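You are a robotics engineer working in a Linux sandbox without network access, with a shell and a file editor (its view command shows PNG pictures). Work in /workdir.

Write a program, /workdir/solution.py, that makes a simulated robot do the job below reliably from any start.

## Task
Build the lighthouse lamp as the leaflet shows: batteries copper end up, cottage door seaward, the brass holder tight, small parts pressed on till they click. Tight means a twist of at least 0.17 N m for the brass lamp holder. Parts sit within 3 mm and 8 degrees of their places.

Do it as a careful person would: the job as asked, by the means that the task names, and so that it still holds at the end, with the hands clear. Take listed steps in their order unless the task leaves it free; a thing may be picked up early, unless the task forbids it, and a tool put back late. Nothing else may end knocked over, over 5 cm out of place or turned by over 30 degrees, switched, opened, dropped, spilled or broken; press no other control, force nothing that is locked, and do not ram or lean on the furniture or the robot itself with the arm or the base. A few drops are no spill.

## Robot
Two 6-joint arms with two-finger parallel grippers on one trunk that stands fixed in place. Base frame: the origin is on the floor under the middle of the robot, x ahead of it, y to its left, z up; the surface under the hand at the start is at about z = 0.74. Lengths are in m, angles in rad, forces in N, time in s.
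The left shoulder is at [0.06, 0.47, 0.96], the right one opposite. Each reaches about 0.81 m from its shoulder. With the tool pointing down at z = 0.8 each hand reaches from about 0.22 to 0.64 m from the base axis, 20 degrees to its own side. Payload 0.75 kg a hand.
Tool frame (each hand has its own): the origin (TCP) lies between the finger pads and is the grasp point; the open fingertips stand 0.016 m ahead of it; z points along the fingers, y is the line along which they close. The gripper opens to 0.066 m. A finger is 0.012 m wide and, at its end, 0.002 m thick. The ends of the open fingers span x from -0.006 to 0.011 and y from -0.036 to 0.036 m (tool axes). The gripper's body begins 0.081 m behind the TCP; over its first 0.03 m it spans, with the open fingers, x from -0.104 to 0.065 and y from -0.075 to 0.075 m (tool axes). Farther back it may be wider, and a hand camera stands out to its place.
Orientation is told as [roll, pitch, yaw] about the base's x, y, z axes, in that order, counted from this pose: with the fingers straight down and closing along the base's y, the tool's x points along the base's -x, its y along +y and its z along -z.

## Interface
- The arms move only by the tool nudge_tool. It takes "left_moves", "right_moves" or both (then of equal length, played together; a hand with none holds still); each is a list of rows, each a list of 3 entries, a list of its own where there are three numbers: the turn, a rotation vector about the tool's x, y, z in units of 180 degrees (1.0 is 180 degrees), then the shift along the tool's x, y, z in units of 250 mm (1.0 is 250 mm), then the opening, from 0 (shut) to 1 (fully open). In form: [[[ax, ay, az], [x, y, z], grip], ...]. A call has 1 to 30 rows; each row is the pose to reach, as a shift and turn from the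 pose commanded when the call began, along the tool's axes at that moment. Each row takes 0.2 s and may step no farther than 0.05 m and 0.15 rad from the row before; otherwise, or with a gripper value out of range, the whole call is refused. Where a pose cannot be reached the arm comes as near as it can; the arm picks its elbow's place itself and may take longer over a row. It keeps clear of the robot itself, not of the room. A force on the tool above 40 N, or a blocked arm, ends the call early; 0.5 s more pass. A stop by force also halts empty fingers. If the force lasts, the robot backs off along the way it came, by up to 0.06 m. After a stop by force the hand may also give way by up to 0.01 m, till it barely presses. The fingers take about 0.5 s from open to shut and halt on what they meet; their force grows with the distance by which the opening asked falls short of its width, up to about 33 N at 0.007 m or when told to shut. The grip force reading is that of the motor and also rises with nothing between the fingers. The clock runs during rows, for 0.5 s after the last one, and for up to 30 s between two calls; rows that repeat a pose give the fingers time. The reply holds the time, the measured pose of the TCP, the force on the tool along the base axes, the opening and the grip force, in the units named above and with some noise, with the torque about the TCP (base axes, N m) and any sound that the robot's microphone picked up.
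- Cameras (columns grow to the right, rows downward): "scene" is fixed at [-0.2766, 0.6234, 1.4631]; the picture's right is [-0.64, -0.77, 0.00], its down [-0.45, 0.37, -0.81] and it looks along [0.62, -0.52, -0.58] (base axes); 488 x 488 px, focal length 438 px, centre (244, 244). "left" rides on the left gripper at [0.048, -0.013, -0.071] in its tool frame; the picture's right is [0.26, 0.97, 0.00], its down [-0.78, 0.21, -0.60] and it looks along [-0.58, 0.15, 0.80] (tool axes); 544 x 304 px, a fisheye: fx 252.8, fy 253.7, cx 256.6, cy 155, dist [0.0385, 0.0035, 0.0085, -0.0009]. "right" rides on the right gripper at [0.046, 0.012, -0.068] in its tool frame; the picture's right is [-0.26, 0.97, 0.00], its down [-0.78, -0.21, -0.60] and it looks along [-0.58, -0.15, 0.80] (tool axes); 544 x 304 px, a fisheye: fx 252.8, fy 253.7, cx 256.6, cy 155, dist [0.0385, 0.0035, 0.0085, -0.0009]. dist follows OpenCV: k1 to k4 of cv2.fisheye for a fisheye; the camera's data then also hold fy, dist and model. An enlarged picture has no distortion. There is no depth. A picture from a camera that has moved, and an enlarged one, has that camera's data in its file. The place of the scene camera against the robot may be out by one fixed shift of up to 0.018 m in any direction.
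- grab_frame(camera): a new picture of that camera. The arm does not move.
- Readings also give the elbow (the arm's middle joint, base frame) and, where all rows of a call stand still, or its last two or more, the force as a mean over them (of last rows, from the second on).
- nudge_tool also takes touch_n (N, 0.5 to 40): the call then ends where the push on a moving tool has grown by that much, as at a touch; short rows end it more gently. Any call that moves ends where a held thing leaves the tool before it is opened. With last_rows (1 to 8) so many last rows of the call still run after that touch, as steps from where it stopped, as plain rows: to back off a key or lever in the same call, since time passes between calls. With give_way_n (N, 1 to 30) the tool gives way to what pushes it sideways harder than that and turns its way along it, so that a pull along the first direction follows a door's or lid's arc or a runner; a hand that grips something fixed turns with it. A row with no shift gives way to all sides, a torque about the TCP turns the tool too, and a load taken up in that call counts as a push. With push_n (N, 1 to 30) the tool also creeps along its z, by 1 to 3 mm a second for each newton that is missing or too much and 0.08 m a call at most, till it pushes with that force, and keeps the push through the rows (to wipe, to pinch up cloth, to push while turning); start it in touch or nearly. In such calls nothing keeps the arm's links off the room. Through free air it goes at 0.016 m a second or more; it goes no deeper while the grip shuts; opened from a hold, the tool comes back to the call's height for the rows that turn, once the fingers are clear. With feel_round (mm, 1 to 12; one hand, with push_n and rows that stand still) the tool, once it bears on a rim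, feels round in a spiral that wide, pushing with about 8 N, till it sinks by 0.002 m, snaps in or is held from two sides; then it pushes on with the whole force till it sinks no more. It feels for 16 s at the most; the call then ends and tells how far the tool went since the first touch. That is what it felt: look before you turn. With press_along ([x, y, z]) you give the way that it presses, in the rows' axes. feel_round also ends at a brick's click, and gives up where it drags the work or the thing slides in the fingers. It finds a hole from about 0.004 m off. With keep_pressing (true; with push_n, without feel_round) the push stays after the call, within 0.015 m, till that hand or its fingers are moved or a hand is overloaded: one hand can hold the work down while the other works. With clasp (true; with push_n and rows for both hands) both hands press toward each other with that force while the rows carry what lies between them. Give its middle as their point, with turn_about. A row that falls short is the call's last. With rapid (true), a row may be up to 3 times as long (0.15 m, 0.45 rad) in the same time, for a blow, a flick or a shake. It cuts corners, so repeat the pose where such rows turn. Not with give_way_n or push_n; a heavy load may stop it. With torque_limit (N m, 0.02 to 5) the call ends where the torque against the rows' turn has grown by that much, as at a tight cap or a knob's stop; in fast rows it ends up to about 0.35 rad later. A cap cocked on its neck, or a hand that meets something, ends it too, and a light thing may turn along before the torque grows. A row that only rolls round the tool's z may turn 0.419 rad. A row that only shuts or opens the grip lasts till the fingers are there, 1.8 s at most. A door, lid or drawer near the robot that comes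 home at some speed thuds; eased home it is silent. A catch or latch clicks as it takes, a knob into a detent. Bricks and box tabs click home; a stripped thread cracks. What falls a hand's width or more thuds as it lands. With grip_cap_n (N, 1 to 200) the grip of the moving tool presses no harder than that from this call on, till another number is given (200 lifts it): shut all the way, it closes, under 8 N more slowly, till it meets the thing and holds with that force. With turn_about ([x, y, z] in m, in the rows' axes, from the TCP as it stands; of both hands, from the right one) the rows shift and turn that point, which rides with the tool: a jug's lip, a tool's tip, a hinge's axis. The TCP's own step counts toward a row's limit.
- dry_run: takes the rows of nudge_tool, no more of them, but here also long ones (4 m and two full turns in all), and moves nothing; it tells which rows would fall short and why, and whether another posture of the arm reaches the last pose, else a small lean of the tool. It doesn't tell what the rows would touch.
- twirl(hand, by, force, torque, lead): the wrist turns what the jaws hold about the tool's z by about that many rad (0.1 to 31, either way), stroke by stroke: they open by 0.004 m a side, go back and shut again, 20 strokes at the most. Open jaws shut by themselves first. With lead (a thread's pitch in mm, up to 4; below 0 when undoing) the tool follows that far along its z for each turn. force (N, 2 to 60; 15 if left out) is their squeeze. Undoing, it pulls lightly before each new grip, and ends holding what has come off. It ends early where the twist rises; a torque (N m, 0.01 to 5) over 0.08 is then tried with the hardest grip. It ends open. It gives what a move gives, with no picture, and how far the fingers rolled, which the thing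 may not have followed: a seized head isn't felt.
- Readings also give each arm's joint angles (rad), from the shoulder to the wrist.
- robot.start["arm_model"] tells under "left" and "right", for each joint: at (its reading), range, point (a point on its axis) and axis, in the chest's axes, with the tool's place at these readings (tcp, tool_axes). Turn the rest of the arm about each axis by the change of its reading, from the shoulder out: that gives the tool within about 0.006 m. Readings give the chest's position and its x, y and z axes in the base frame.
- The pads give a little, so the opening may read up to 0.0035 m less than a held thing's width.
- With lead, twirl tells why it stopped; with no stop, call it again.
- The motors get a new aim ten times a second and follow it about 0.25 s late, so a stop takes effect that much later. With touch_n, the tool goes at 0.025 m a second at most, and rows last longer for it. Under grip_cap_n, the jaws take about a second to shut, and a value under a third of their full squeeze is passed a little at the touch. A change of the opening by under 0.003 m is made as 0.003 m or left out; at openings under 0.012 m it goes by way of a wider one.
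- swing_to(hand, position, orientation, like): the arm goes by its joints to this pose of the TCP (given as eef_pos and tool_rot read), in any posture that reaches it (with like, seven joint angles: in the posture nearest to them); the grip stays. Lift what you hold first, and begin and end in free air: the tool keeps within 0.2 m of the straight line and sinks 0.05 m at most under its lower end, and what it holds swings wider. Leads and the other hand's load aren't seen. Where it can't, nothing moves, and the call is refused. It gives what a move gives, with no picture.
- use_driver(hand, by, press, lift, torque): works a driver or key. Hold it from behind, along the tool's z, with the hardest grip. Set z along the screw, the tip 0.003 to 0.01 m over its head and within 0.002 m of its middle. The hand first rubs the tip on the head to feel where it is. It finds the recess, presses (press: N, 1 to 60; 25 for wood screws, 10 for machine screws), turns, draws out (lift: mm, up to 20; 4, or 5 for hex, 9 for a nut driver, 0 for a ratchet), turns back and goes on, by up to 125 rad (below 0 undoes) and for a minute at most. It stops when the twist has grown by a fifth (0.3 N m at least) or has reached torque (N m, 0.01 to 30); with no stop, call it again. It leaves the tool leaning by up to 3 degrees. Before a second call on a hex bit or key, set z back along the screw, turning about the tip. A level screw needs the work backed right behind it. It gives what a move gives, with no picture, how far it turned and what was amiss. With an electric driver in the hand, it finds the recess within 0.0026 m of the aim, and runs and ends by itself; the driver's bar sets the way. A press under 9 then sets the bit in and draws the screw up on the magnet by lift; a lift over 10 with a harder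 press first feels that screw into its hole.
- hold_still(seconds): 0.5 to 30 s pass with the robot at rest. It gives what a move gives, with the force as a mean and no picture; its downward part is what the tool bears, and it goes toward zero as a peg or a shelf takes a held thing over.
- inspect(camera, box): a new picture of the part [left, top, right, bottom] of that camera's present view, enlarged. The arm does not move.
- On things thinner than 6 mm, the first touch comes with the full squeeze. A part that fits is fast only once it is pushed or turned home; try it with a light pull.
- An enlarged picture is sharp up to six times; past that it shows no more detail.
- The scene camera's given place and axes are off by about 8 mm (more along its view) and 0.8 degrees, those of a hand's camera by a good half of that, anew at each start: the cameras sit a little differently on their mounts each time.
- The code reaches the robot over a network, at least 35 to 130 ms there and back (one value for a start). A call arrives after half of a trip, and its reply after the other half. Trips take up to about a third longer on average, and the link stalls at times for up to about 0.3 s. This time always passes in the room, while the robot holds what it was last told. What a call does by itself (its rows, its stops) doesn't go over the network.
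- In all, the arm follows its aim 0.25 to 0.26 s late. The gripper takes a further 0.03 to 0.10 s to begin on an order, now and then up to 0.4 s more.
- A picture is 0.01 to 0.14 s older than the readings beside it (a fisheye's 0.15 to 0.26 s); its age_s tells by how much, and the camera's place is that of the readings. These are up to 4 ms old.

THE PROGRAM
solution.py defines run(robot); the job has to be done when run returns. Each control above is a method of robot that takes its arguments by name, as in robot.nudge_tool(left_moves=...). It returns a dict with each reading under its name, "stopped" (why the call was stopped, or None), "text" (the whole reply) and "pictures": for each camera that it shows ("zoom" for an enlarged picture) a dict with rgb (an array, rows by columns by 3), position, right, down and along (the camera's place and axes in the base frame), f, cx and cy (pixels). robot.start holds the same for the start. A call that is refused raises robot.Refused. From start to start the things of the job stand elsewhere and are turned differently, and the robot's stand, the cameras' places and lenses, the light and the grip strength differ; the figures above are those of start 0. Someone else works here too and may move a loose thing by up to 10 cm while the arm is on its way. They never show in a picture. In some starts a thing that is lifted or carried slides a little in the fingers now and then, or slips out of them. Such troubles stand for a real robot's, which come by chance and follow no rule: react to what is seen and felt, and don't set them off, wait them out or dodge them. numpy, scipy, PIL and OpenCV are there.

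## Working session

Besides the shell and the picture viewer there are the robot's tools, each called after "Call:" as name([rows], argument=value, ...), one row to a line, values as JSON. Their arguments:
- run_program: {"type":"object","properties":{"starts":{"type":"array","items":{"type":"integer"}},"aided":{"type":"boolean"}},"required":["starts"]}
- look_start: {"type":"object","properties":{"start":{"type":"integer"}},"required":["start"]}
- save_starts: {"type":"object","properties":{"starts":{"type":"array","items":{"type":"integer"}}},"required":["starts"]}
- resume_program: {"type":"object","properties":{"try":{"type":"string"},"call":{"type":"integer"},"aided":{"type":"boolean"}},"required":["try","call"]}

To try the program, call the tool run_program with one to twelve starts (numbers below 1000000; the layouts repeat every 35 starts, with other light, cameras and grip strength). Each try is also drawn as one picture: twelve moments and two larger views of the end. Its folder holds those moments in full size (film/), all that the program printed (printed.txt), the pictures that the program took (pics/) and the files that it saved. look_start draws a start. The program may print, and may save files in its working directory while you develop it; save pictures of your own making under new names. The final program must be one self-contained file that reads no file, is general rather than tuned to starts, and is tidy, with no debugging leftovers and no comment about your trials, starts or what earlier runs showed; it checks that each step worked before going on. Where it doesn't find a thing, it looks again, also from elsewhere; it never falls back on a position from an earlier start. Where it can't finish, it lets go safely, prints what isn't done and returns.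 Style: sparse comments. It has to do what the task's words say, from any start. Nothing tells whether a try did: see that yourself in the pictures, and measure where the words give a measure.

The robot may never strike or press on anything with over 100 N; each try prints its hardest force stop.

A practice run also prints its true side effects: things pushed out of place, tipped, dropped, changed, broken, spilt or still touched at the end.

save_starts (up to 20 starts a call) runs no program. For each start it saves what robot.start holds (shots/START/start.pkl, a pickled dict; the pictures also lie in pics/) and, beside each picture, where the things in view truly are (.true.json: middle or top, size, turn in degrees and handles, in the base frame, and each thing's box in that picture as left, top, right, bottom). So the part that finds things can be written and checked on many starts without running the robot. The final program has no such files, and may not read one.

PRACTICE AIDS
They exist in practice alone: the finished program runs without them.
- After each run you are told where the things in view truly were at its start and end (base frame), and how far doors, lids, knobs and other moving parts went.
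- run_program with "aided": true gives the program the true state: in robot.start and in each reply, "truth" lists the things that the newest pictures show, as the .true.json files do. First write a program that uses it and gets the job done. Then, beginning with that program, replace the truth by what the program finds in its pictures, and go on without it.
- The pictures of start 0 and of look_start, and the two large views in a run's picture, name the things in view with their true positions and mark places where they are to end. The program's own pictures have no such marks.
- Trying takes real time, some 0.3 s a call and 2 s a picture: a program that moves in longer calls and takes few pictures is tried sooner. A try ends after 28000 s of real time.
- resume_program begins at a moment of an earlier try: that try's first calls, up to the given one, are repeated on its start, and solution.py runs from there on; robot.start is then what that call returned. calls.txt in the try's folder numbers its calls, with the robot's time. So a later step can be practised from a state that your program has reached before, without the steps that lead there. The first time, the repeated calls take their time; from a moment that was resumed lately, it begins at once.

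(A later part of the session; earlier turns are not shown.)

```bash
cd /workdir && cat src/j_hands.py src/h_plan.py
```

```text
# ---------------------------------------------------------------- handling parts

def centred(kind, hold):
    """A hold as it is once the fingers have shut on the part."""
    point, R = apply(hold, kind.grip), rot_y(math.atan2(hold[0, 2], hold[2, 2])) @ rot_z(math.pi * (hold[1, 1] < 0))
    return pose(point * (1, 0, 1) - R @ kind.grip, R)


class Hands(Room):
    def look_at(self, arm, thing, zoom=1.7):
        view = arm.look(thing.middle, max(zoom * thing.mesh.radius, 0.035))
        view.blockers += [(mesh, T) for mesh, T in self.solids(thing) if norm(T[:3, 3] - thing.middle) < 0.25]
        return view

    def refute(self, thing, why):
        """Gives up what is believed of a loose thing, so that it is looked for again."""
        self.loose.remove(thing)
        if thing.quality < 0.8:
            self.refuted.append(thing)
        self.lost = thing.middle
        raise Trouble(f"the {thing.kind.name} {why}")

    def confirm(self, view, thing):
        """Puts a loose thing's pose right from a picture, and gives it as measured."""
        def fitted(T, spread, reaches):
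            fit = Fit(view, thing.mesh, T, spread, reaches)
            share, agreement = judge(view, Thing(kind, fit.T))
            return Thing(kind, fit.T, fit.score * max(agreement, 0) ** 0.5 * (share > 0.5 or fit.count > 250))

        kind = thing.kind
        view.weigh_colours([(thing.mesh, thing.T)])
        found = [other for other in spot_things(view, self.rests([kind]), 3) if norm(other.middle - thing.middle) < 0.13]
        found += [Thing(kind, thing.T), Thing(kind, slid(view, thing.mesh, thing.T, 0.012)[0])]
        if kind.name == "chimney" or kind in self.upset and kind.tip:
            found += [Thing(kind, other.T @ kind.flip) for other in found]
        found = [fitted(other.T, [0.004, 0.004, 0.0012, 0.01, 0.01, 0.15], (8, 4, 3) if other.quality else (24, 12, 6, 3)) for other in found]
        best = max(found, key=lambda other: other.quality - 0.02 * angle(other.T[:3, 2], thing.T[:3, 2]))
        if kind in self.upset:
            found = sorted(found, key=lambda other: -other.quality)[:5] + spot_things(view, {kind: kind.leans}, leaning=True)
            leaning = [fitted(other.T, [0.005] * 3 + [0.3] * 3, (30, 20, 12, 6, 3)) for other in found if norm(other.middle - thing.middle) < 0.13]
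            best = max([best, *leaning], key=lambda other: other.quality + 0.08 * (other is best))
        thing.quality, thing.examined = best.quality, True
        if best.quality < 0.5:
            self.refute(thing, "is not where it was")
        T = alike(thing.kind, best.T, thing.T)
        thing.T = grounded(thing.mesh, T)
        return T

    def examine(self, thing):
        self.confirm(self.look_at(self.viewer(thing.middle, 0.2), thing, 2.5), thing)

    def search(self, spot):
        """Looks for the missing parts round a spot, on the table and on the base."""
        view = self.viewer(spot, 0.27).look(spot)
        paints = {kind.paint for kind in self.missing()}
        for level in (TABLE, DECK):
            view.weigh_colours()
            view.ignore([solid for solid in self.solids() if level == TABLE or solid[0] is not BASE])
            found = spot_things(view, self.rests(kind for kind in KINDS.values() if kind.paint in paints), 3, level)
            found += spot_things(view, {kind: kind.leans for kind in self.missing()}, 2, level, True)
            found = [thing for thing in found if norm(thing.middle - spot) < 0.25 and thing.quality > 0.55 + 0.2 * self.doubts(thing)
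                     and (level == DECK) == (np.abs(apply(inv(self.base), thing.middle)[:2]) < BASE.V.max(0)[:2]).all()]
            for thing in choose([found], self.wanted(), self.doubts):
                if thing.kind in self.missing():
                    self.loose.append(thing)

    def seek(self, kind):
        """Looks for missing parts round where one was last known to be, then all over the table."""
        lost, self.lost = self.lost, None
        self.upset.update(self.missing())
        for shift in ((0, 0), (-0.05, 0.09), (-0.05, -0.09)) if lost is not None else ():
            if self.missing():
                self.search(np.array([*(lost[:2] + shift), TABLE]))
        if self.missing() and self.sweeps < (7 if lost is not None or not any(thing.kind is kind for thing in self.loose) else 2):
            self.sweeps += 1
            self.take_stock([view for arm in self.arms for view in self.sweep(arm, 0.06 * math.sin(2.4 * self.sweeps))])
            if self.missing():
                self.search(self.base[:3, 3])
        if not any(thing.kind is kind for thing in self.loose):
            raise Trouble(f"the {kind.name} is not to be found")

    def tell_ends(self, thing):
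        """Looks for the cottage's door or the chimney's hole, till only one way is left in which the part can lie."""
        kind, (mark, normal, plain) = thing.kind, MARKS[thing.kind.name]
        ways = [turn @ flip for turn in spin(np.arange(kind.turns or 1) * math.pi)
                for flip in (np.eye(4), kind.flip)[:1 + (kind in self.upset or not kind.turns)]]
        while len(ways) > 1:
            view = self.look_at(self.viewer(thing.middle, 0.17, (thing.T @ ways)[:, :3, :3] @ normal), thing)
            poses = self.confirm(view, thing) @ ways
            shown = poses[:, :3, :3] @ normal @ unit(view.T[:3, 3] - thing.middle) > 0.3
            if not shown.any():
                raise Trouble(f"the {kind.name}'s ends are out of sight")
            tones = view.sample(view.tones, view.pixel(np.array([apply(T, [mark, plain]) for T in poses])))[..., 0]
            darkness = np.where(shown, tones[:, 0] / tones[:, 1], 1)
            ways = [ways[darkness.argmin()]] if darkness.min() < 0.78 else list(itertools.compress(ways, ~shown))
        if not ways:
            raise Trouble(f"the {kind.name}'s ends cannot be told apart")
        thing.T, thing.ends_known = thing.T @ ways[0], True

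    def close_in(self, arm, thing, tool, opening, squeeze):
        """Shuts the fingers on a part, as it is seen from close by, and lifts it."""
        kind, was, arm.opening = thing.kind, thing.T, opening
        self.travel(arm, arm.inverse(tool @ BACK_OFF))
        T = self.confirm(self.look_at(arm, thing), thing)
        change = gap(T @ pose(kind.grip), was @ pose(kind.grip))
        if norm(change[:3]) > 0.008 or norm(change[3:]) > 0.2:
            thing.ends_known = False
            raise Trouble(f"the {kind.name} has moved")
        tool = shifted(T @ inv(was) @ tool, -UP * 0.0012 * thing.misses)
        arm.line(tool @ pose([0, 0, -0.014]), 0.012)
        arm.line(tool, 0.005)
        arm.settle(tool)
        arm.fingers(squeeze, 200 if squeeze else max(8.0, 300 * kind.mesh.radius))
        if arm.empty or squeeze and arm.width > kind.width + 0.003:
            arm.fingers(opening)
            arm.line(tool @ BACK_OFF)
            thing.misses += 1
            if thing.misses > 2 or thing.quality < 0.7:
                self.refute(thing, "is missed")
            raise Trouble(f"the {kind.name} was missed")
        arm.held, arm.hold, thing.lay, thing.misses = thing, inv(arm.tool) @ T, thing.T, 0
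        self.loose.remove(thing)
        arm.line(shifted(tool, UP * rise_over(self.heights(), kind, thing.T)), 0.008)

    def pick(self, arm, thing, tool):
        thing.T = tool @ centred(thing.kind, inv(tool) @ thing.T)
        self.close_in(arm, thing, tool, gape(thing.kind), thing.kind.width - 0.012)
        arm.hold = centred(thing.kind, arm.hold)
        self.check_hold(arm)

    def haul(self, thing):
        """Moves a part to a roomy spot by whatever grip reaches it; tells whether there was one."""
        grip, lays = rough_grip(self.arms, self.heights(), thing), lays_of(thing)
        if grip:
            arm, tool, opening = grip
            thing.hauls_left -= 1
            self.close_in(arm, thing, tool, opening, 0)
            self.unload(arm, lays[:-1])
            thing.hauls_left *= len(lays) > 1
            self.confirm(self.look_at(arm, thing, 2.5), thing)
        return bool(grip)

    def unload(self, arm, lays=()):
        """Puts the held part down in the first orientation that will do, or else as it lay, away from there and from the lamp."""
        thing, heights = arm.held, self.heights()
        was, spots = apply(thing.lay, thing.mesh.middle), np.array(self.free_spots(thing.kind))
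        crowded = sum(40 * np.maximum(reach - np.linalg.norm((spots - point)[:, :2], axis=1), 0) for point, reach in ((was, 0.15), (self.base[:3, 3], 0.28)))
        for R, lift in itertools.product([*lays, thing.lay[:3, :3]], (0.0005, 0.004, 0.008)):
            turned = shifted(spin(np.radians(np.arange(0, 360, 15))) @ thing.kind.resting(np.zeros(2), R), spots[:, None] * (1, 1, 0))
            tools = shifted(turned, UP * lift) @ inv(arm.hold)
            costs = stance_costs(arm, heights, tools, min(arm.width + 0.014, OPEN)) + crowded[:, None]
            if np.isfinite(costs.min()):
                break
        else:
            raise Trouble(f"there is no room for the {thing.kind.name}")
        best = np.unravel_index(costs.argmin(), costs.shape)
        self.travel(arm, arm.inverse(shifted(tools[best], UP * 0.025)))
        self.set_down(arm, tools[best], turned[best])

    def check_hold(self, arm):
        """Measures how the part sits in the fingers."""
        thing, kind = arm.held, arm.held.kind
        if arm.empty:
            raise Trouble(f"the {kind.name} has slipped out")
        thing.T = arm.tool @ centred(kind, arm.hold)
        view, axes = self.look_at(arm, thing, 1.4), arm.tool[:3, :3]

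        def fit_from(T):
            return Fit(view, thing.mesh, T, [0.002, 0.0005, 0.002, 0.015, 0.04, 0.015], (14, 7, 4, 3), axes=axes)

        still = Fit(view, thing.mesh, thing.T, [0.0005, 0.0003, 0.0005, 0.01, 0.01, 0.01], (4, 3), axes=axes)
        fit = max(still, fit_from(thing.T), key=lambda other: other.score + 0.02 * (other is still))
        if fit.score < 0.72:
            view.weigh_colours()
            grip = thing.T @ pose(kind.grip)
            starts = [slid(view, thing.mesh, moved(grip, np.r_[0, 0, 0, pitch * axes[:, 1]]) @ pose(-kind.grip), 0.012, axes.T[::2])
                      for pitch in np.linspace(-0.6, 0.6, 13)]
            starts = [T for T, _ in sorted(starts, key=lambda start: -start[1])[:4]]
            starts += [shifted(thing.T, UP * up) for up in (-0.003, 0.003, 0.006)]
            fit = max([fit, *map(fit_from, starts)], key=lambda other: other.score + 0.06 * (other is fit))
        if fit.score > 0.45:
            thing.T, arm.hold = fit.T, inv(view.tool) @ fit.T
        return view

    def tool_for(self, arm, T, near):
        return alike(arm.held.kind, T, near @ arm.hold) @ inv(arm.hold)

    def bring(self, arm, T, pitches=()):
        """Carries the held part to where it is clear above this pose, or one pitched by so much if need be.
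        Gives the tool's pose for setting it down."""
        kind, grip = arm.held.kind, pose(apply(arm.hold, arm.held.kind.grip))
        rise = rise_over(self.heights(), kind, T)
        for lift, pitch in [(0, 0), (0.0015, 0), (0.003, 0)] + [(0.002 + 0.02 * abs(pitch), pitch) for pitch in pitches]:
            hold = grip @ pose(R=rot_y(pitch)) @ inv(grip) @ arm.hold
            stop = Stop([arm], self.heights(), kind, shifted(T, UP * lift), hold[None], slack(kind), rise, False)
            if np.isfinite(stop.costs[0, 0]):
                break
        else:
            raise Trouble(f"the {kind.name} cannot be set down as it is held")
        self.travel(arm, arm.inverse(shifted(stop.tools[0, 0], UP * rise)))
        self.check_hold(arm)
        return stop.tools[0, 0] if pitch else self.tool_for(arm, T, stop.tools[0, 0]), rise

    def let_go(self, arm):
        thing, arm.held = arm.held, None
        thing.T = arm.tool @ arm.hold
        arm.fingers(slack(thing.kind) if arm.opening else arm.width + 0.014)
        return thing

    def set_down(self, arm, tool, settled):
        arm.line(shifted(tool, UP * 0.005), 0.006)
        arm.line(shifted(tool, -UP * 0.001), 0.002, learn=False)
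        thing = self.let_go(arm)
        thing.T = settled
        self.loose.append(thing)
        arm.line(shifted(tool, UP * 0.025), 0.008)
        arm.line(shifted(tool @ BACK_OFF, UP * 0.01))

    def free_hands(self):
        """Gets both hands empty and into free air."""
        for arm in self.arms:
            arm.sync()
            if arm.held and arm.empty:
                self.lost, arm.held = arm.tool[:3, 3], None
            if arm.held:
                arm.line(shifted(arm.tool, UP * rise_over(self.heights(), arm.held.kind, arm.tool @ arm.hold)), 0.008)
                self.unload(arm)
            elif self.heights().round_hand(arm, arm.joints, finger_points(arm.width)) < 0.008:
                arm.fingers(max(arm.opening, arm.width + 0.008))
                arm.line(shifted(arm.tool, UP * 0.03), 0.008, learn=False)

    def free_spots(self, kind):
        """Some roomy places on the table, spread over the arms' reach."""
        taken = (self.heights().map > TABLE + 0.002) | ~self.bare
        space = cv2.distanceTransform((~taken).astype(np.uint8), cv2.DIST_L2, 5) * GRID
        spots = []
        for wish in ((0.28, 0), (0.36, -0.1), (0.36, 0.1), (0.36, 0.3), (0.36, -0.3), (0.42, 0.47), (0.42, -0.47)):
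            merit = np.minimum(space, 0.075) - 0.3 * np.linalg.norm(FLOOR_PLAN[..., :2] - wish, axis=2) - (space < kind.size[0] + 0.02)
            spot = FLOOR_PLAN.reshape(-1, 3)[merit.argmax()]
            if all(norm(spot - other) > 0.03 for other in spots):
                spots.append(spot)
        return spots


# ---------------------------------------------------------------- planning grips

BACK_OFF = pose([0, 0, -0.045])
PITCHES = np.radians(np.arange(-180, 180, 7.5))
DEPTHS = (0.006, 0.0095, 0.0125)


def holds_of(kind, tilt=0.0):
    """The poses that a part may have in the fingers; one that lies upside down may be taken by the very tips."""
    return np.array([pose([0.004, 0, depth], rot_y(pitch)) @ pose(-kind.grip) @ spin(flip) for pitch in PITCHES
                     for depth in DEPTHS + (0.016,) * (tilt > 3) for flip in (0, math.pi)[:1 + (kind.name == "cottage")]])


def spins_of(kind, T):
    """The poses of a part that are as good as T."""
    if kind.turns:
        return T @ spin(np.array([0, math.pi][:1 + (kind.name != "cottage")]))
    if abs(T[2, 2]) > 0.98:
        return T @ spin(np.radians(np.arange(0, 360, 10)))
    return T @ spin(math.atan2(T[2, 1], T[2, 0]) + np.array([0, math.pi]))


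def stance_costs(arm, heights, tools, opening, rise=0.025, back_off=True):
    """What it costs to grip or let go at each tool pose, and to come and go; infinite where it cannot be done."""
    T, costs = tools.reshape(-1, 4, 4), np.full(tools.shape[:-2], np.inf)
    k = np.flatnonzero(T[:, 2, 2] < -0.3)
    q = arm.inverse(np.stack([T[k], T[k] @ BACK_OFF if back_off else T[k], shifted(T[k], UP * rise)]))
    room = arm.room(q).min(0)
    keep = (room > 0.02) & (np.abs(q - q[0]).max((0, 2)) < 0.9)
    k, q, room = k[keep], q[:, keep], room[keep]
    fingers = heights.round_hand(arm, q[0], finger_points(opening))
    keep = fingers > 0.001
    k, q, room, fingers = k[keep], q[:, keep], room[keep], fingers[keep]
    body = heights.round_arm(arm, q[:1 + back_off]).min(0, initial=1)
    lean = np.arccos(np.clip(-T[k, 2, 2], -1, 1))
    cost = (lean / 0.7) ** 2 + 0.1 / (room + 0.05) + ((0.02 - body) / 0.01) ** 2 + 0.0015 / fingers + 0.1 / q[0, :, 4] ** 2
    costs.flat[k] = np.where(body > 0.004, cost, np.inf)
    return costs


def gape(kind):
    return min(kind.width + 0.018, OPEN)


def slack(kind):
    return min(kind.width + 0.009, OPEN)


class Stop:
    """A pose at which a part is picked up or put down, with the best tool pose and its cost for each arm and hold."""

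    def __init__(self, arms, heights, kind, T, holds, opening, rise=0.025, back_off=True):
        self.T, tools = T, spins_of(kind, T) @ inv(holds)[:, None]
        costs = np.array([stance_costs(arm, heights, tools, opening, rise, back_off) for arm in arms])
        self.costs, self.tools = costs.min(2), tools[np.arange(len(holds)), costs.argmin(2)]
        self.settled = self


def pick_up(arms, heights, thing):
    return Stop(arms, heights, thing.kind, thing.T, holds_of(thing.kind, thing.tilt), gape(thing.kind), rise_over(heights, thing.kind, thing.T))


def rise_over(heights, kind, T):
    """How far above this pose the part is clear of all that lies under it."""
    i = cell(apply(T, np.vstack([kind.mesh.V * (k, k, 1) for k in (0, 0.5, 1)])))
    return max(heights.grown[i[:, 1], i[:, 0], 3].max() - apply(T, kind.mesh.V)[:, 2].min(), 0.01) + 0.014


def view_poses(arm, heights, point, distance, faces=(), short=0.06):
    """Joint angles from which the hand's camera sees the point, with their costs; best from one of these directions, if given."""
    R = rot_z(np.radians(np.arange(0, 360, 15)))[:, None] @ rot_y(-np.radians(np.arange(-30, 50, 10))) @ DOWN_TOOL
    R = R.reshape(-1, 3, 3)
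    sight = R @ unit([-0.42, 0.11 * arm.side, 0.9])
    T = pose(point - sight * distance - R @ arm.mount[:3, 3], R)
    q = arm.inverse(T)
    keep = (arm.room(q) > 0.03) & heights.in_sight(point - sight * distance, np.broadcast_to(point, sight.shape), short)
    q, sight = q[keep], sight[keep]
    keep = np.minimum(heights.round_arm(arm, q), heights.round_hand(arm, q, finger_points(OPEN))) > 0.015
    q, sight = q[keep], sight[keep]
    odd = (np.arccos(-sight[:, 2]) - 0.5) ** 2
    if len(faces):
        odd = 4 * np.min([1 + sight @ unit(face + UP * 0.8) for face in faces], 0)
    return q, 4 * odd + 0.3 * np.linalg.norm((q - arm.joints) * (1, 1, 1, 0.5, 0.5, 0.5), axis=1)


def alike(kind, T, near):
    """The pose that looks like T and is turned most like near."""
    if kind.name in REVERSIBLE and T[:3, 2] @ near[:3, 2] < 0:
        T = T @ kind.flip
    M = T[:3, :3].T @ near[:3, :3]
    turn = math.atan2(M[1, 0] - M[0, 1], M[0, 0] + M[1, 1])
    return T @ spin(round(turn / math.pi) * math.pi if kind.turns else turn)


def halts(arms, heights, thing, holds, spots):
    """Ways to put a part down in between: upright, as it lies, halfway up from upside down, or let go at its tip."""
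    kind, stops = thing.kind, []
    tilts = [tilt for tilt in kind.tilts if tilt == 0 or abs(abs(tilt) - thing.tilt) < 0.15 or tilt < 2.4 < thing.tilt]
    for spot in spots:
        first = len(stops)
        for tilt in tilts + [kind.tip] * (kind.tip > 0 and thing.tilt > 1):
            for R in kind.headings(rot_y(tilt))[::2]:
                stops.append(Stop(arms, heights, kind, kind.resting(spot, R), holds, gape(kind)))
                stops[-1].settled = stops[first if 0 < tilt == kind.tip else -1]
    return stops


def plan(arms, heights, thing, goal, spots):
    """The first leg of the cheapest way to the goal, if there is one: the arm, its tool pose, and where to put the part down first."""
    kind, holds = thing.kind, holds_of(thing.kind, thing.tilt)
    shallow = 40 * (holds @ [*kind.grip, 1])[:, 2]
    stops = [pick_up(arms, heights, thing), Stop(arms, heights, kind, goal, holds, slack(kind), rise_over(heights, kind, goal), False)]
    if not all(np.isfinite(stop.costs.min()) for stop in stops):
        return None
    if not (stops[0].costs + stops[1].costs).min() < 9:
        stops += halts(arms, heights, thing, holds, spots())
    hidden = np.maximum(holds[:, 0, 2] + 0.2, 0) ** 2 * 12
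    into = np.array([(stop.costs + shallow + hidden * (1 if stop is stops[1] else 0.3)).ravel() for stop in stops])
    out_of = np.array([(stop.settled.costs + shallow).ravel() for stop in stops])
    legs = np.array([(costs + into).min(1) for costs in out_of]) + 4
    to_go = legs[:, 1]
    for _ in range(3):
        to_go = np.minimum(to_go, (legs + to_go)[:, 2:].min(1, initial=np.inf))
    to_go[:2] = np.inf, 0
    second = (legs[0] + to_go).argmin()
    if not np.isfinite(legs[0, second] + to_go[second]):
        return None
    k, hold = divmod((out_of[0] + into[second]).argmin(), len(holds))
    return arms[k], stops[0].tools[k, hold], None if second == 1 else stops[second]


def lays_of(thing):
    """The orientations to put a hauled part down in, the best first. Only one that has rolled over is turned."""
    kind = thing.kind
    rolled = kind.turns and (abs(thing.T[2, 1]) > 0.4 or thing.tilt > kind.tilts.max() + 2.4)
    return [R @ rot_z(turn) for R in kind.rests for turn in (0, math.pi) if rolled] + [thing.T[:3, :3]]


def rough_grip(arms, heights, thing):
    """The cheapest grip of any sort on a part, if there is one: the arm, its tool pose and the opening. The heights include the part."""
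    R = rot_z(np.radians(np.arange(0, 360, 10)))[:, None] @ rot_y(PITCHES[np.abs(PITCHES) < 1.1]) @ DOWN_TOOL
    kind, grips = thing.kind, [(k, *offset) for k in range(len(thing.kind.lugs)) for offset in [(0, d) for d in DEPTHS] + [(0.002, DEPTHS[-1])]]
    tools = np.vstack([pose(apply(thing.T, kind.lugs[k]) + UP * up, R) @ pose([-0.004, 0, -depth]) for k, up, depth in grips]).reshape(-1, 4, 4)
    lug, up, depth = np.repeat(grips, len(tools) // len(grips), 0).T
    along = (tools[:, :3, 1] @ thing.T[:3, 0 if kind.turns else 2]) ** 2
    askew = 4 * along * (1 - along)
    ups = (np.array(lays_of(thing)) @ thing.T[:3, :3].T)[:, 2] @ tools[:, :3, :3]
    later = (3 * np.arange(ups.shape[1]) + 40 * ups[..., 1] ** 2 + 80 * np.maximum(0.72 + ups[..., 2], 0)).min(1) * (ups.shape[1] > 1)
    extra = 3 * askew + (lug > 0) * (1 - along) + 100 * tools[:, 2, 3] + 3 * (up + depth) / kind.mesh.radius + later
    overlap = -heights.clearance(tools, finger_points(0))
    keep = (overlap > 0) & ((askew < 0.2) | (not kind.turns and kind.width < 0.025))
    tools, extra, options = tools[keep], extra[keep] + 0.01 / overlap[keep], []
    for opening in [width * MM for width in range(26, kind.span + 1, 8)]:
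        wide = heights.clearance(tools, finger_points(opening - 0.01 * (opening < OPEN))) > 0.001
        for arm in arms if wide.any() else ():
            costs = stance_costs(arm, heights, tools[wide], opening) + extra[wide] + 40 * opening
            options.append((costs.min(), arm, tools[wide][costs.argmin()], opening))
        tools, extra = tools[~wide], extra[~wide]
    best = min(options, key=lambda option: option[0], default=[np.inf])
    return best[1:] if np.isfinite(best[0]) else None
```

```bash
cd /workdir && cat src/i_survey.py src/g_room.py
```

```text
# ---------------------------------------------------------------- getting to know the table

# The right hand's x, y, lean and turn for the pictures of its half of the table; the left hand's are mirrored.
SWEEP = ((0.26, -0.55, 0, 1.4), (0.24, -0.46, 0, 0), (0.32, -0.46, 0, 0), (0.40, -0.46, 0, 0), (0.44, -0.46, 0.15, 0), (0.46, -0.46, 0.35, 0),
         (0.47, -0.46, 0.52, 0), (0.47, -0.15, 0.52, 0), (0.46, -0.15, 0.35, 0), (0.44, -0.15, 0.15, 0), (0.40, -0.15, 0, 0),
         (0.32, -0.15, 0, 0), (0.24, -0.15, 0, 0), (0.26, -0.2, 0, 1.4), (0.26, -0.1, 0, -1.4), (0.26, -0.35, 0, -1.4))


def fit_mount(arm, views):
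    """Finds the camera's place on the hand from the fingers, which are what stays dark in all pictures."""
    clean = np.sort(np.stack([view.rgb for view in views]), 0)[-3]
    grey = cv2.GaussianBlur(clean.mean(2), (0, 0), 1.5)
    outline = np.dstack([(grey > 0.5 * np.percentile(grey, 80)) * 150 + 20] * 3).astype(np.uint8)
    lens, T = dict(f=views[0].f, cx=views[0].c[0] + 0.5, cy=views[0].c[1] + 0.5), np.eye(4)
    for rgb, reaches in ((outline, (60, 40, 20, 10, 5)), (clean, (5, 3, 3))):
        T = Fit(View(dict(lens, rgb=rgb), arm.told_mount), finger_mesh(views[0].width), np.eye(4), [0.005] * 3 + [0.012] * 3, reaches, T).T
    arm.mount = inv(T) @ arm.told_mount
    arm.wood = np.median(np.concatenate([view.rgb[:150].reshape(-1, 3)[::7] for view in views]), 0)


def spot_base(view):
    """The base's rough pose by its land and sea, with the evidence for it."""
    P = FLOOR_PLAN[::2, ::2] + UP * (DECK - TABLE)
    u = view.pixel(P)
    seen = view.sample(np.dstack([view.evidence["land"], view.evidence["sea"]]), u)
    seen = np.maximum(seen, 0) * view.inside(u)[..., None]
    grid, best = np.dstack(np.meshgrid(*[np.arange(-35, 36) * 2 * GRID] * 2)), (0, None)
    if seen.sum((0, 1)).min() > 60:
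        for yaw in np.radians(np.arange(0, 360, 7.5)):
            x, y = np.moveaxis(grid @ rot_z(yaw)[:2, :2] / MM, -1, 0)
            slab = (np.abs(x) < 67) & (np.abs(y) < 104)
            land = slab & (x > -22) & (np.hypot(x - ROD[0], y - ROD[1]) > 35) & ((np.abs(x - CELLS[0]) > 20) | (np.abs(y - CELLS[1]) > 34))
            match = cv2.matchTemplate(seen, np.dstack([land, slab & (x < -28)]).astype(np.float32) * 2 - 0.5, cv2.TM_CCORR)
            i, j = np.unravel_index(match.argmax(), match.shape)
            if match[i, j] > best[0]:
                best = (match[i, j], pose([*P[i + 35, j + 35, :2], TABLE], rot_z(yaw)))
    return best


def sight_base(view, weight):
    """A list with the picture, the base's pose in its camera's frame and this weight, or an empty one."""
    view.weigh_colours()
    evidence, T = spot_base(view)
    fit = evidence > 400 and Fit(view, BASE, T, [0.02] * 3 + [0.06] * 3, (24, 16, 10, 6, 3, 3))
    view.shed()
    return [(view, inv(view.T) @ fit.T, weight)] if fit and fit.score > 0.7 and fit.count > 120 else []


def calibrate(arms, sightings):
    """Finds the joints' offsets, the cameras' places and the base's pose from the base as seen in many postures."""
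    def misfit(x):
        base, out = pose([x[0], x[1], TABLE], rot_z(x[2])), []
        for arm, (offsets, step) in zip(arms, x[3:].reshape(2, 2, 6)):
            out += [offsets / 0.05, step / ([0.0005] * 3 + [0.003] * 3)]
            out += [gap(arm.forward(view.read + offsets) @ moved(arm.mount, step) @ seen, base) / ([0.0003] * 3 + [0.0015] * 3) * weight
                    for view, seen, weight in sightings if view.arm is arm]
        return np.concatenate(out)

    rough = sightings[-1][0].T @ sightings[-1][1]
    x = least_squares(misfit, np.r_[rough[:2, 3], yaw_of(rough), np.zeros(24)], loss="soft_l1", f_scale=2).x
    for arm, (offsets, step) in zip(arms, x[3:].reshape(2, 2, 6)):
        arm.offsets, arm.mount = offsets, moved(arm.mount, step)
    return pose([x[0], x[1], TABLE], rot_z(x[2]))


def from_above(views, images):
    """The mean of one image for each picture, laid on the table, and how many pictures show each spot."""
    total, count = np.zeros((2, *FLOOR_PLAN.shape[:2]))
    for view, image in zip(views, images):
        u = view.pixel(FLOOR_PLAN)
        seen = view.inside(u) & (view.sample(view.free, u) > 0)
        total, count = total + seen * view.sample(image.astype(np.float32), u), count + seen
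    return total / np.maximum(count, 1), count


def find_leaflet(views):
    """The leaflet's pose from the foot of the largest white patch."""
    white = from_above(views, [view.white for view in views])[0] > 0.6
    white &= on_table(FLOOR_PLAN) & (FLOOR_PLAN[..., 0] > 0.45) & (np.abs(FLOOR_PLAN[..., 1]) < 0.55)
    _, labels, stats, _ = cv2.connectedComponentsWithStats(cv2.morphologyEx(white.astype(np.uint8), cv2.MORPH_CLOSE, disc(3)))
    if stats[1:, 4].max(initial=0) < 4000:
        return None
    patch = labels == 1 + stats[1:, 4].argmax()
    rows = np.flatnonzero(patch.any(1))
    x, y = FLOOR_PLAN[rows, patch[rows].argmax(1), :2].T
    slope, foot = theilslopes(x, y, method="joint")[:2]
    near = x < foot + slope * y + 0.03
    middle = (y[near].min() + y[near].max()) / 2
    return pose([foot + slope * middle, middle, TABLE], rot_z(-math.atan(slope)))


class Room:
    """What is known of the table, and the arms' ways about it."""

    def __init__(self, robot):
        self.sounds = []
        self.arms = [Arm(robot, hand, self.sounds) for hand in ("left", "right")]
        self.base, self.fixed, self.loose, self.built, self.sweeps = None, [], [], {}, 0
        self.ground = np.where(FLOOR_PLAN[..., 0] < 0.68, TABLE + 0.165, TABLE + 0.3)
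        self.foreign = np.zeros(self.ground.shape, bool)
        self.bare, self.cached, self.lost, self.refuted, self.upset = None, None, None, [], set()

    def solids(self, skip=None):
        return [*self.fixed, *([] if self.base is None else [(BASE, self.base)]),
                *((thing.mesh, thing.T) for thing in [*self.loose, *self.built.values()] if thing is not skip)]

    def heights(self, skip=None):
        solids = self.solids(skip)
        key = b"".join(T.tobytes() for _, T in solids), id(self.ground)
        if not self.cached or self.cached[0] != key:
            self.cached = key, Heights(self.ground, solids)
        return self.cached[1]

    def wanted(self):
        """How many of each kind are still to be found on the table."""
        return {kind: kind.count - sum(seat.kind is kind for seat in self.built) for kind in KINDS.values()}

    def missing(self):
        return [kind for kind, count in self.wanted().items() if kind.width and sum(thing.kind is kind for thing in self.loose) < count]

    def doubts(self, thing):
        """How often a sighting like this one has come to nothing, and once more if it lies off the free table."""
        return sum(same(thing, other) and abs(thing.tilt - other.tilt) < 0.5 for other in self.refuted) + int(self.foreign[tuple(cell(thing.middle)[::-1])])

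    def rests(self, kinds):
        """The ways in which these kinds may lie; those that have gone missing once may have fallen."""
        return {kind: kind.rests[:None if kind in self.upset else kind.usual] for kind in kinds}

    def travel(self, arm, goal):
        for other in self.arms:
            if other is not arm:
                self.park(other)
        self.move(arm, goal)

    def move(self, arm, goal):
        load = finger_points(max(arm.width, arm.opening))
        if arm.held:
            load = np.vstack([load, apply(arm.hold, arm.held.mesh.V)])
        arm.sync()
        path = self.heights().route(arm, goal, load)
        if path is None:
            raise Trouble(f"the {arm.hand} arm has no free way")
        arm.follow(path)

    def park(self, arm):
        rest = pose([0.25, 0.6 * arm.side, 1.05], DOWN_TOOL)
        if norm(arm.tool[:3, 3] - rest[:3, 3]) > 0.05:
            self.move(arm, arm.inverse(rest))

    def viewer(self, point, distance, faces=()):
        """Takes the handiest free arm to where its camera sees the point."""
        options = [(cost + (arm.tool[1, 3] * arm.side > 0.55), k, q) for k, arm in enumerate(self.arms) if not arm.held
                   for scale in (1, 1.4, 2) for q, cost in zip(*view_poses(arm, self.heights(), point, distance * scale, faces))
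                   for cost in [cost + 2 * scale]]
        if not options:
            raise Trouble("no camera can get a view")
        _, k, q = min(options, key=lambda option: option[0])
        self.travel(self.arms[k], q)
        return self.arms[k]

    def sweep(self, arm, shift=0.0):
        """Pictures of the arm's half of the table."""
        views = []
        for x, y, lean, turn in SWEEP:
            R = rot_y(-lean) @ rot_z(-(turn + 0.26) * arm.side) @ DOWN_TOOL
            q = arm.inverse(pose([x + shift / 3, (shift - y) * arm.side, 1.04], R))
            if arm.room(q) > 0 and self.heights().round_arm(arm, q) > 0.015:
                self.travel(arm, q)
                views.append(arm.look())
        return views

    def survey(self):
        views, sightings = [], []
        for arm in self.arms:
            arm.sync()
        for arm in self.arms:
            views += self.sweep(arm)
            fit_mount(arm, [view for view in views if view.arm is arm])
        for view in views:
            sightings += sight_base(view.arm.aim(view), 0.5)
        if not sightings:
            raise Trouble("the base is not to be seen")
        middle = np.median([(view.T @ seen)[:3, 3] for view, seen, _ in sightings], 0) + UP * 0.03
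        for arm in self.arms[::-1]:
            for q in self.varied_postures(arm, middle):
                self.travel(arm, q)
                sightings += sight_base(arm.look(middle, 0.16), 1.0)
        self.base = calibrate(self.arms, sightings)
        leaflet = find_leaflet([view.arm.aim(view) for view in views])
        self.fixed = [] if leaflet is None else [(LEAFLET, leaflet)]
        self.take_stock(views)
        if not self.missing():
            free = self.bare | (Heights(FLOOR_PLAN[..., 2], self.solids()[len(self.fixed):]).grown[..., 4] > TABLE + MM)
            self.foreign = cv2.morphologyEx(free.astype(np.uint8), cv2.MORPH_OPEN, disc(20)) == 0

    def varied_postures(self, arm, point, count=7):
        options = np.vstack([view_poses(arm, self.heights(), point, distance, short=distance)[0] for distance in (0.27, 0.33)])
        chosen = [options[np.linalg.norm(options - arm.joints, axis=1).argmin()]]
        while len(chosen) < count:
            apart = np.linalg.norm((options[:, None] - chosen) * (2, 1.5, 1, 1, 1.5, 0.7), axis=2).min(1)
            chosen.append(options[apart.argmax()])
        return sorted(chosen, key=lambda q: q[3] + q[5])

    def take_stock(self, views):
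        sightings, self.loose, self.fixed = [], [], [solid for solid in self.fixed if solid[0] is LEAFLET]
        for view in views:
            view.weigh_colours()
            view.ignore(self.solids())
            sightings.append(spot_things(view, self.rests(KINDS.values())))
            view.shed()
        things = choose(sightings, self.wanted(), self.doubts)
        self.fixed += [(thing.mesh, thing.T) for thing in things if thing.kind.name == "rack"]
        self.loose = [thing for thing in things if thing.kind.name != "rack"]
        for view in views:
            view.ignore(self.solids(), 7)
        bare, count = from_above(views, [view.bare for view in views])
        self.bare = ((bare > 0.5) | (count == 0)) & (cv2.morphologyEx((bare > 0.5).astype(np.uint8), cv2.MORPH_CLOSE, disc(30)) > 0)
        unknown = (bare < 0.2) & (count > 0) & (FLOOR_PLAN[..., 0] > 0.3) & (Heights(FLOOR_PLAN[..., 2], self.solids()).grown[..., 4] < TABLE + 0.04)
        clutter = cv2.morphologyEx(unknown.astype(np.uint8), cv2.MORPH_OPEN, disc(5))
        self.ground = TABLE + np.maximum(0.03 * clutter, 0.025 * (FLOOR_PLAN[..., 0] < 0.17))


# ---------------------------------------------------------------- keeping clear

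GRID = 0.002
FLOOR_PLAN = np.dstack([*np.meshgrid(np.arange(500) * GRID, np.arange(900) * GRID - 0.9), np.full((900, 500), TABLE)])


def cell(P):
    return np.clip(((P[..., :2] - FLOOR_PLAN[0, 0, :2]) / GRID).round().astype(np.int32), 0, (499, 899))


def disc(radius):
    return cv2.getStructuringElement(cv2.MORPH_ELLIPSE, (2 * radius + 1,) * 2)


def shell(*spans, step=12):
    """Points on the faces of a box given in mm."""
    P = np.stack(np.meshgrid(*(np.linspace(a, b, math.ceil((b - a) / step) + 1) for a, b in spans)), -1).reshape(-1, 3)
    return P[((P == P.min(0)) | (P == P.max(0))).any(1)] * MM


def body_points(side):
    return np.vstack([shell((-36, 28), (-84, 84), (-100, -68)), shell((-120, -36), (-20, 20), (-136, -93)),
                      shell((35, 67), sorted((0, -25 * side)), (-90, -68)), shell((-36, 36), (-36, 36), (-235, -110), step=18)])


def finger_points(width):
    z = np.array([16.1, 11, 5, -3, -13, -25, -36, -47, -58])
    x0, x1, y0, y1 = (np.interp(z, (-47, -25, 16.1), v) for v in ((-27, -15.8, -1), (27, 16.8, 8.9), (6, 4, 0), (29, 20.4, 1.6)))
    return np.vstack([np.c_[x0 + a * (x1 - x0), side * (width / MM / 2 + y), z]
                      for side in (1, -1) for a in (0, 0.33, 0.67, 1) for y in (y0, (y0 + y1) / 2, y1)]) * MM


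class Heights:
    """The room as a height for each spot of the table, also grown sideways in steps."""

    def __init__(self, ground, things=()):
        self.map = ground.astype(np.float32)
        for mesh, T in things:
            faces, layer = apply(T, mesh.V)[mesh.F[mesh.N @ T[2, :3] > -0.2]], np.zeros_like(self.map)
            tops = faces[..., 2].max(1)
            for corners, top in zip(cell(faces[np.argsort(tops)]), np.sort(tops)):
                cv2.fillConvexPoly(layer, corners, top)
            np.maximum(self.map, layer, out=self.map)
        self.grown = np.dstack([self.map, *(cv2.dilate(self.map, disc(r)) for r in (1, 3, 6, 10))])

    def clearance(self, T, points):
        """About how far the points, in each of the poses, stay from everything; 0.02 at most."""
        P = points.astype(np.float32) @ np.swapaxes(T[..., :3, :3], -1, -2).astype(np.float32) + T[..., None, :3, 3].astype(np.float32)
        i = cell(P)
        above = np.maximum(P[..., 2:] - self.grown[i[..., 1], i[..., 0]], np.float32([-9, 0.0015, 0.003, 0.007, 0.013]))
        return np.minimum(above.min((-1, -2)), 0.02)

    def round_hand(self, arm, q, points):
        return np.minimum(self.clearance(arm.forward(q), points), arm.off_body(q, points) + 0.002)

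    def round_arm(self, arm, q):
        elbow, wrist, _ = arm.links(q)
        forearm = pose(wrist[..., None, :] + (elbow - wrist)[..., None, :] * np.linspace(0.1, 0.7, 5)[:, None])
        return np.minimum(self.round_hand(arm, q, body_points(arm.side)),
                          self.clearance(forearm, shell((-35, 35), (-35, 35), (-40, -39), step=24)).min(-1))

    def in_sight(self, eye, point, short=0.04):
        """Whether nothing stands between the eyes and the point, but for its nearest surroundings."""
        way = eye - point
        length = np.linalg.norm(way, axis=-1)[..., None, None]
        P = point[..., None, :] + way[..., None, :] / length * (short + (length - short) * np.linspace(0, 1, 40)[:, None])
        i = cell(P)
        return (P[..., 2] > self.grown[i[..., 1], i[..., 0], 2]).all(-1)

    def route(self, arm, goal, load):
        """Joint angles that lead to the goal with the arm and the load's points in the clear, or None."""
        def margin(q):
            return np.minimum(self.round_arm(arm, q), self.round_hand(arm, q, load))

        def stops(q):
            T = arm.forward(q)
            inward = unit((arm.shoulder - T[:3, 3]) * (1, 1, 0))
            raised = [arm.inverse(shifted(T, UP * up + inward * back)) for up in (0.03, 0.07, 0.12, 0.18, 0.25) for back in (0, 0.08)]
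            raised += [q - (0, turn, fold, 0, 0, 0) for turn in (0.15, 0.3, 0.5, 0.7) for fold in (0, -0.5 * turn, -turn)]
            least = min(margin(q) - 0.001, 0.012)
            return [q] + [p for p in raised if arm.room(p) > min(arm.room(q), 0) - 0.01 and np.abs(p - q).max() < 1.2
                          and margin(p) > 0.012 and margin(np.linspace(q, p, 14)).min() > least]

        def length(ends):
            return sum(norm((b - a) * (1, 1, 1, 0.4, 0.5, 0.2)) for a, b in zip(ends, ends[1:]))

        def free(a, b):
            count = 3 * len(arm.swing(a, b)) + 1
            near = np.linspace(0, count / 12, count)
            least = np.minimum(0.012, np.minimum(margin(a) + 0.012 * (near > 1), margin(b) + 0.012 * (near[::-1] > 1)) - 0.001)
            return (margin(np.linspace(a, b, count)) > least).all()

        start = arm.joints
        if free(start, goal):
            return arm.swing(start, goal)
        ways = [[start, a, b, goal] for a in stops(start) for b in stops(goal)]
        ways = sorted(ways, key=length)[:150] + sorted(([start, a, arm.tucked(a), arm.tucked(b), b, goal] for _, a, b, _ in ways), key=length)[:80]
        for ends in ways:
            if all(free(a, b) for a, b in zip(ends[1:-2], ends[2:-1])):
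                return np.vstack([arm.swing(a, b) for a, b in zip(ends, ends[1:]) if norm(a - b) > 0])
        return None
```

```bash
cd /workdir && cat exp/haul1.py; cat tools/off.py; ls runs | tail -20; ls runs/046_start3 | head; grep -n -i "bulb\|haul" runs/046_start3/log.txt | cut -c1-220 | head -80
```

```text
import sys; sys.path.insert(0,'/workdir/tools')
from off import *
for run,name in [a.split(':') for a in sys.argv[1:]]:
    job=ckpt(run,0)
    th=[t for t in job.loose if t.kind.name==name][0]; t=time.time()
    r=live._rough(job.arms,job.heights(),th)
    print(run,name,r and (r[0].hand,'lean',live._lean(r[1]),'closing',(r[1][:3,1]@th.T[:3,:3]).round(2),'at',mm(apply(inv(th.T)@r[1],[.004,0,.0161]),0),'tip z',mm(apply(r[1],finger_points(r[2]))[:,2].min()-TABLE),r[2]),round(time.time()-t,1))
ims=[]
for run in ('045_start29','045_start6'):
    job=ckpt(run,0); free = job.bare | (Heights(FLOOR_PLAN[..., 2], job.solids()[len(job.fixed):]).grown[..., 4] > TABLE + MM)
    job.bare=cv2.morphologyEx(free.astype(np.uint8), cv2.MORPH_OPEN, disc(20)) > 0
    im=np.dstack([np.clip((job.heights().map-TABLE)*3000,0,255)]*2+[job.bare*120]).astype(np.uint8).transpose(1,0,2)[::-1,::-1]; ims.append(im)
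cv2.imwrite('/workdir/v/g.png',cv2.resize(np.hstack(ims),None,fx=.7,fy=.7))
import sys; sys.path.insert(0,'/workdir/tools')
from live import *
import live, builtins
print=builtins.print
REC[0]=Rec.__new__(Rec); REC[0].n=0; LOG[0]=open('/dev/null','w')
def ckpt(run,k=-1):
    fs=sorted(glob.glob(f'/workdir/runs/{run}*/ck/*.pkl'),key=lambda f:float(os.path.basename(f).split('_')[0]))
    return Loader(open(fs[k],'rb')).load()[0]
def why(job,th,H=None,most=8):
    kind=th.kind; holds=holds_of(kind); H=H or job.heights(th); rows=[]
    for k,arm in enumerate(job.arms):
        tools=(spins_of(kind,th.T)@inv(holds)[:,None]).reshape(-1,4,4); tools=tools[tools[:,2,2]<-0.2]
        q=arm.inverse(np.stack([tools,tools@BACK_OFF,shifted(tools,UP*0.025)])); room=arm.room(q).min(0); ok=room>-0.1
        if not ok.any(): continue
        tools,q,room=tools[ok],q[:,ok],room[ok]
        f=H.round_hand(arm,q[0],finger_points(gape(kind))); b=H.round_arm(arm,q[:2]).min(0)
        bad=np.maximum(.02-room,0)*.1+np.maximum(.001-f,0)+np.maximum(.004-b,0)
        rows+=[(bad[i],arm.hand,live._lean(tools[i]),round(math.degrees(math.atan2(tools[i][1,2],tools[i][0,2]))),round(float(room[i]),2),round(float(f[i])*1e3,1),round(float(b[i])*1e3,1),q[:,i].round(2).tolist()) for i in range(len(tools))]
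    for r in sorted(rows)[:most]: print('    ',r[1:])
def topview(job,name,th=None):
    im=np.dstack([np.clip((job.heights().map-TABLE)*3000,0,255)]*2+[job.bare*90]).astype(np.uint8)
    for t in job.loose: cv2.circle(im,tuple(int(v) for v in cell(t.middle)),3,(0,0,255) if t is th else (0,200,0),-1)
    return np.ascontiguousarray(im.transpose(1,0,2)[::-1,::-1][50:420,80:820])
class Stub: pass
def loadv(f):
    p=pickle.load(open(f,'rb')); v=View(dict(rgb=cv2.imdecode(p['png'],1),f=p['f'],cx=p['c'][0]+.5,cy=p['c'][1]+.5),p['T'])
    v.blockers=[(finger_mesh(p['width']),p['tool'])]+[((KINDS[n].mesh if n in KINDS else globals()[n]),T) for n,T in p['blockers']]
    v.arm=Stub(); v.arm.wood=p['wood']; v.tool=p['tool']; return v,p
def confirm_off(v,kind,T,upset=True):
    h=Hands.__new__(Hands); th=Thing(kind,T); h.loose=[th]; h.refuted=[]; h.upset={kind} if upset else set(); Hands.confirm.__wrapped__(h,v,th); return th
044_start32
044_start33
045_start27
045_start28
045_start29
045_start30
045_start31
045_start33
045_start34
045_start5
045_start6
046_start0
046_start1
046_start2
046_start29
046_start3
046_start4
046_start7
046_start8
046_start9
calls.txt
ck
film
film.png
log.txt
map.png
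pics
printed.txt
solution.py
views
2:98 FOUND 19 buoy:1.00 chimney:0.99 cottage:0.98 holder:0.92 dome:0.97 ring 51:0.91 ring 59:0.92 ring 55:0.91 battery:0.87 ring 47:0.91 roof:0.94 ring 43:0.90 boat:0.94 battery:0.82 battery:0.82 bulb:0.84 finial:0.91 ga
4:99 HAUL bulb [605.0, -6.0, 748.0] 90 None 1.1s
26:127 HAUL bulb [605.0, -6.0, 748.0] 90 None 0.3s
58:161 HAUL bulb [605.0, -6.0, 748.0] 90 None 0.3s
81:190 HAUL bulb [605.0, -6.0, 748.0] 90 None 0.4s
112:229 HAUL bulb [605.0, -6.0, 748.0] 90 None 0.4s
133:253 HAUL bulb [605.0, -6.0, 748.0] 90 None 0.7s
156:281 HAUL bulb [605.0, -6.0, 748.0] 90 None 0.3s
183:311 HAUL bulb [605.0, -6.0, 748.0] 90 None 0.3s
186:313 HAUL chimney [695.0, -241.0, 748.0] 90 ('right', 'lean', -30, 'closing', array([-0.  , -0.04,  1.  ]), 'at', [-3.0, -2.0, 11.0], 0.034) 0.3s
215:351 HAUL bulb [605.0, -6.0, 748.0] 90 None 0.3s
239:380 HAUL bulb [605.0, -6.0, 748.0] 90 None 0.4s
262:405 HAUL bulb [605.0, -6.0, 748.0] 90 None 0.3s
286:431 HAUL bulb [605.0, -6.0, 748.0] 90 None 0.3s
310:457 HAUL bulb [605.0, -6.0, 748.0] 90 None 0.3s
331:480 HAUL bulb [605.0, -6.0, 748.0] 90 None 0.3s
354:508 HAUL bulb [605.0, -6.0, 748.0] 90 None 0.3s
412:730 PLAN bulb [605.0, -6.0, 748.0] 90 NONE 0.0s
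413:732   TROUBLE in confirm : the bulb is not where it was
414:732   TROUBLE in advance : the bulb is not where it was
415:732 PRINT Setback: the bulb is not where it was.
417:808   TROUBLE in seek : the bulb is not to be found
418:808   TROUBLE in advance : the bulb is not to be found
419:808 PRINT Setback: the bulb is not to be found.
421:876   SOUGHT [('bulb', [604.0, -5.0, 748.0], 90, np.float64(0.74))] missing []
422:878   refit bulb 0.7 [0.9, -1.3, 1.1] [-0.0, 0.0, -1.5] up [-1.  0.  0.]
423:878 PLAN bulb [605.0, -7.0, 748.0] 90 NONE 0.0s
424:878 HAUL bulb [605.0, -7.0, 748.0] 90 None 0.3s
425:878 HAUL dome [407.0, 194.0, 759.0] 0 ('left', 'lean', 0, 'closing', array([0.48, 0.87, 0.  ]), 'at', [0.0, 0.0, 3.0], 0.066) 0.9s
432:892 PLAN bulb [605.0, -7.0, 748.0] 90 NONE 0.0s
433:892 HAUL bulb [605.0, -7.0, 748.0] 90 None 0.3s
434:892 HAUL glass [542.0, 248.0, 767.0] 0 ('left', 'lean', -15, 'closing', array([ 0.85, -0.53,  0.01]), 'at', [1.0, 2.0, 17.0], 0.058) 0.5s
441:908 PLAN bulb [605.0, -7.0, 748.0] 90 NONE 0.0s
442:908 HAUL bulb [605.0, -7.0, 748.0] 90 None 0.3s
443:908 HAUL finial [349.0, -10.0, 747.0] 90 ('right', 'lean', 0, 'closing', array([ 0.  , -1.  ,  0.01]), 'at', [4.0, 0.0, 8.0], 0.034) 0.5s
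450:925 PLAN bulb [605.0, -7.0, 748.0] 90 NONE 0.0s
451:925 HAUL bulb [605.0, -7.0, 748.0] 90 None 0.3s
452:925   TROUBLE in advance : the bulb cannot be brought to its place
453:925 PRINT Setback: the bulb cannot be brought to its place.
455:1001   TROUBLE in seek : the bulb is not to be found
456:1001   TROUBLE in advance : the bulb is not to be found
457:1001 PRINT Setback: the bulb is not to be found.
459:1069   SOUGHT [('bulb', [245.0, -451.0, 748.0], 90, np.float64(0.42))] missing []
460:1071   TROUBLE in confirm : the bulb is not where it was
461:1071   TROUBLE in advance : the bulb is not where it was
462:1071 PRINT Setback: the bulb is not where it was.
464:1145   SOUGHT [('bulb', [606.0, -6.0, 748.0], 90, np.float64(0.58))] missing []
465:1147   refit bulb 0.67 [-0.7, -2.8, 1.3] [0.0, -0.3, 5.2] up [-1. -0.  0.]
466:1147 PLAN bulb [605.0, -7.0, 748.0] 90 NONE 0.0s
467:1147 HAUL bulb [605.0, -7.0, 748.0] 90 None 0.3s
468:1147   TROUBLE in advance : the bulb cannot be brought to its place
469:1147 PRINT Setback: the bulb cannot be brought to its place.
471:1223   TROUBLE in seek : the bulb is not to be found
472:1223   TROUBLE in advance : the bulb is not to be found
473:1223 PRINT Setback: the bulb is not to be found.
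475:1291   SOUGHT [('bulb', [244.0, -576.0, 748.0], 90, np.float64(0.41))] missing []
476:1293   TROUBLE in confirm : the bulb is not where it was
477:1293   TROUBLE in advance : the bulb is not where it was
478:1293 PRINT Setback: the bulb is not where it was.
480:1301   TROUBLE in seek : the bulb is not to be found
481:1301   TROUBLE in advance : the bulb is not to be found
482:1301 PRINT Setback: the bulb is not to be found.
484:1304   TROUBLE in seek : the bulb is not to be found
485:1304   TROUBLE in advance : the bulb is not to be found
486:1304 PRINT Setback: the bulb is not to be found.
488:1306   TROUBLE in seek : the bulb is not to be found
489:1306   TROUBLE in advance : the bulb is not to be found
490:1306 PRINT Setback: the bulb is not to be found.
492:1308   TROUBLE in seek : the bulb is not to be found
493:1308   TROUBLE in advance : the bulb is not to be found
494:1308 PRINT Setback: the bulb is not to be found.
495:1309 END ['bulb', 'glass', 'dome', 'finial'] 3693 s real 271 s cpu 565 MB
```

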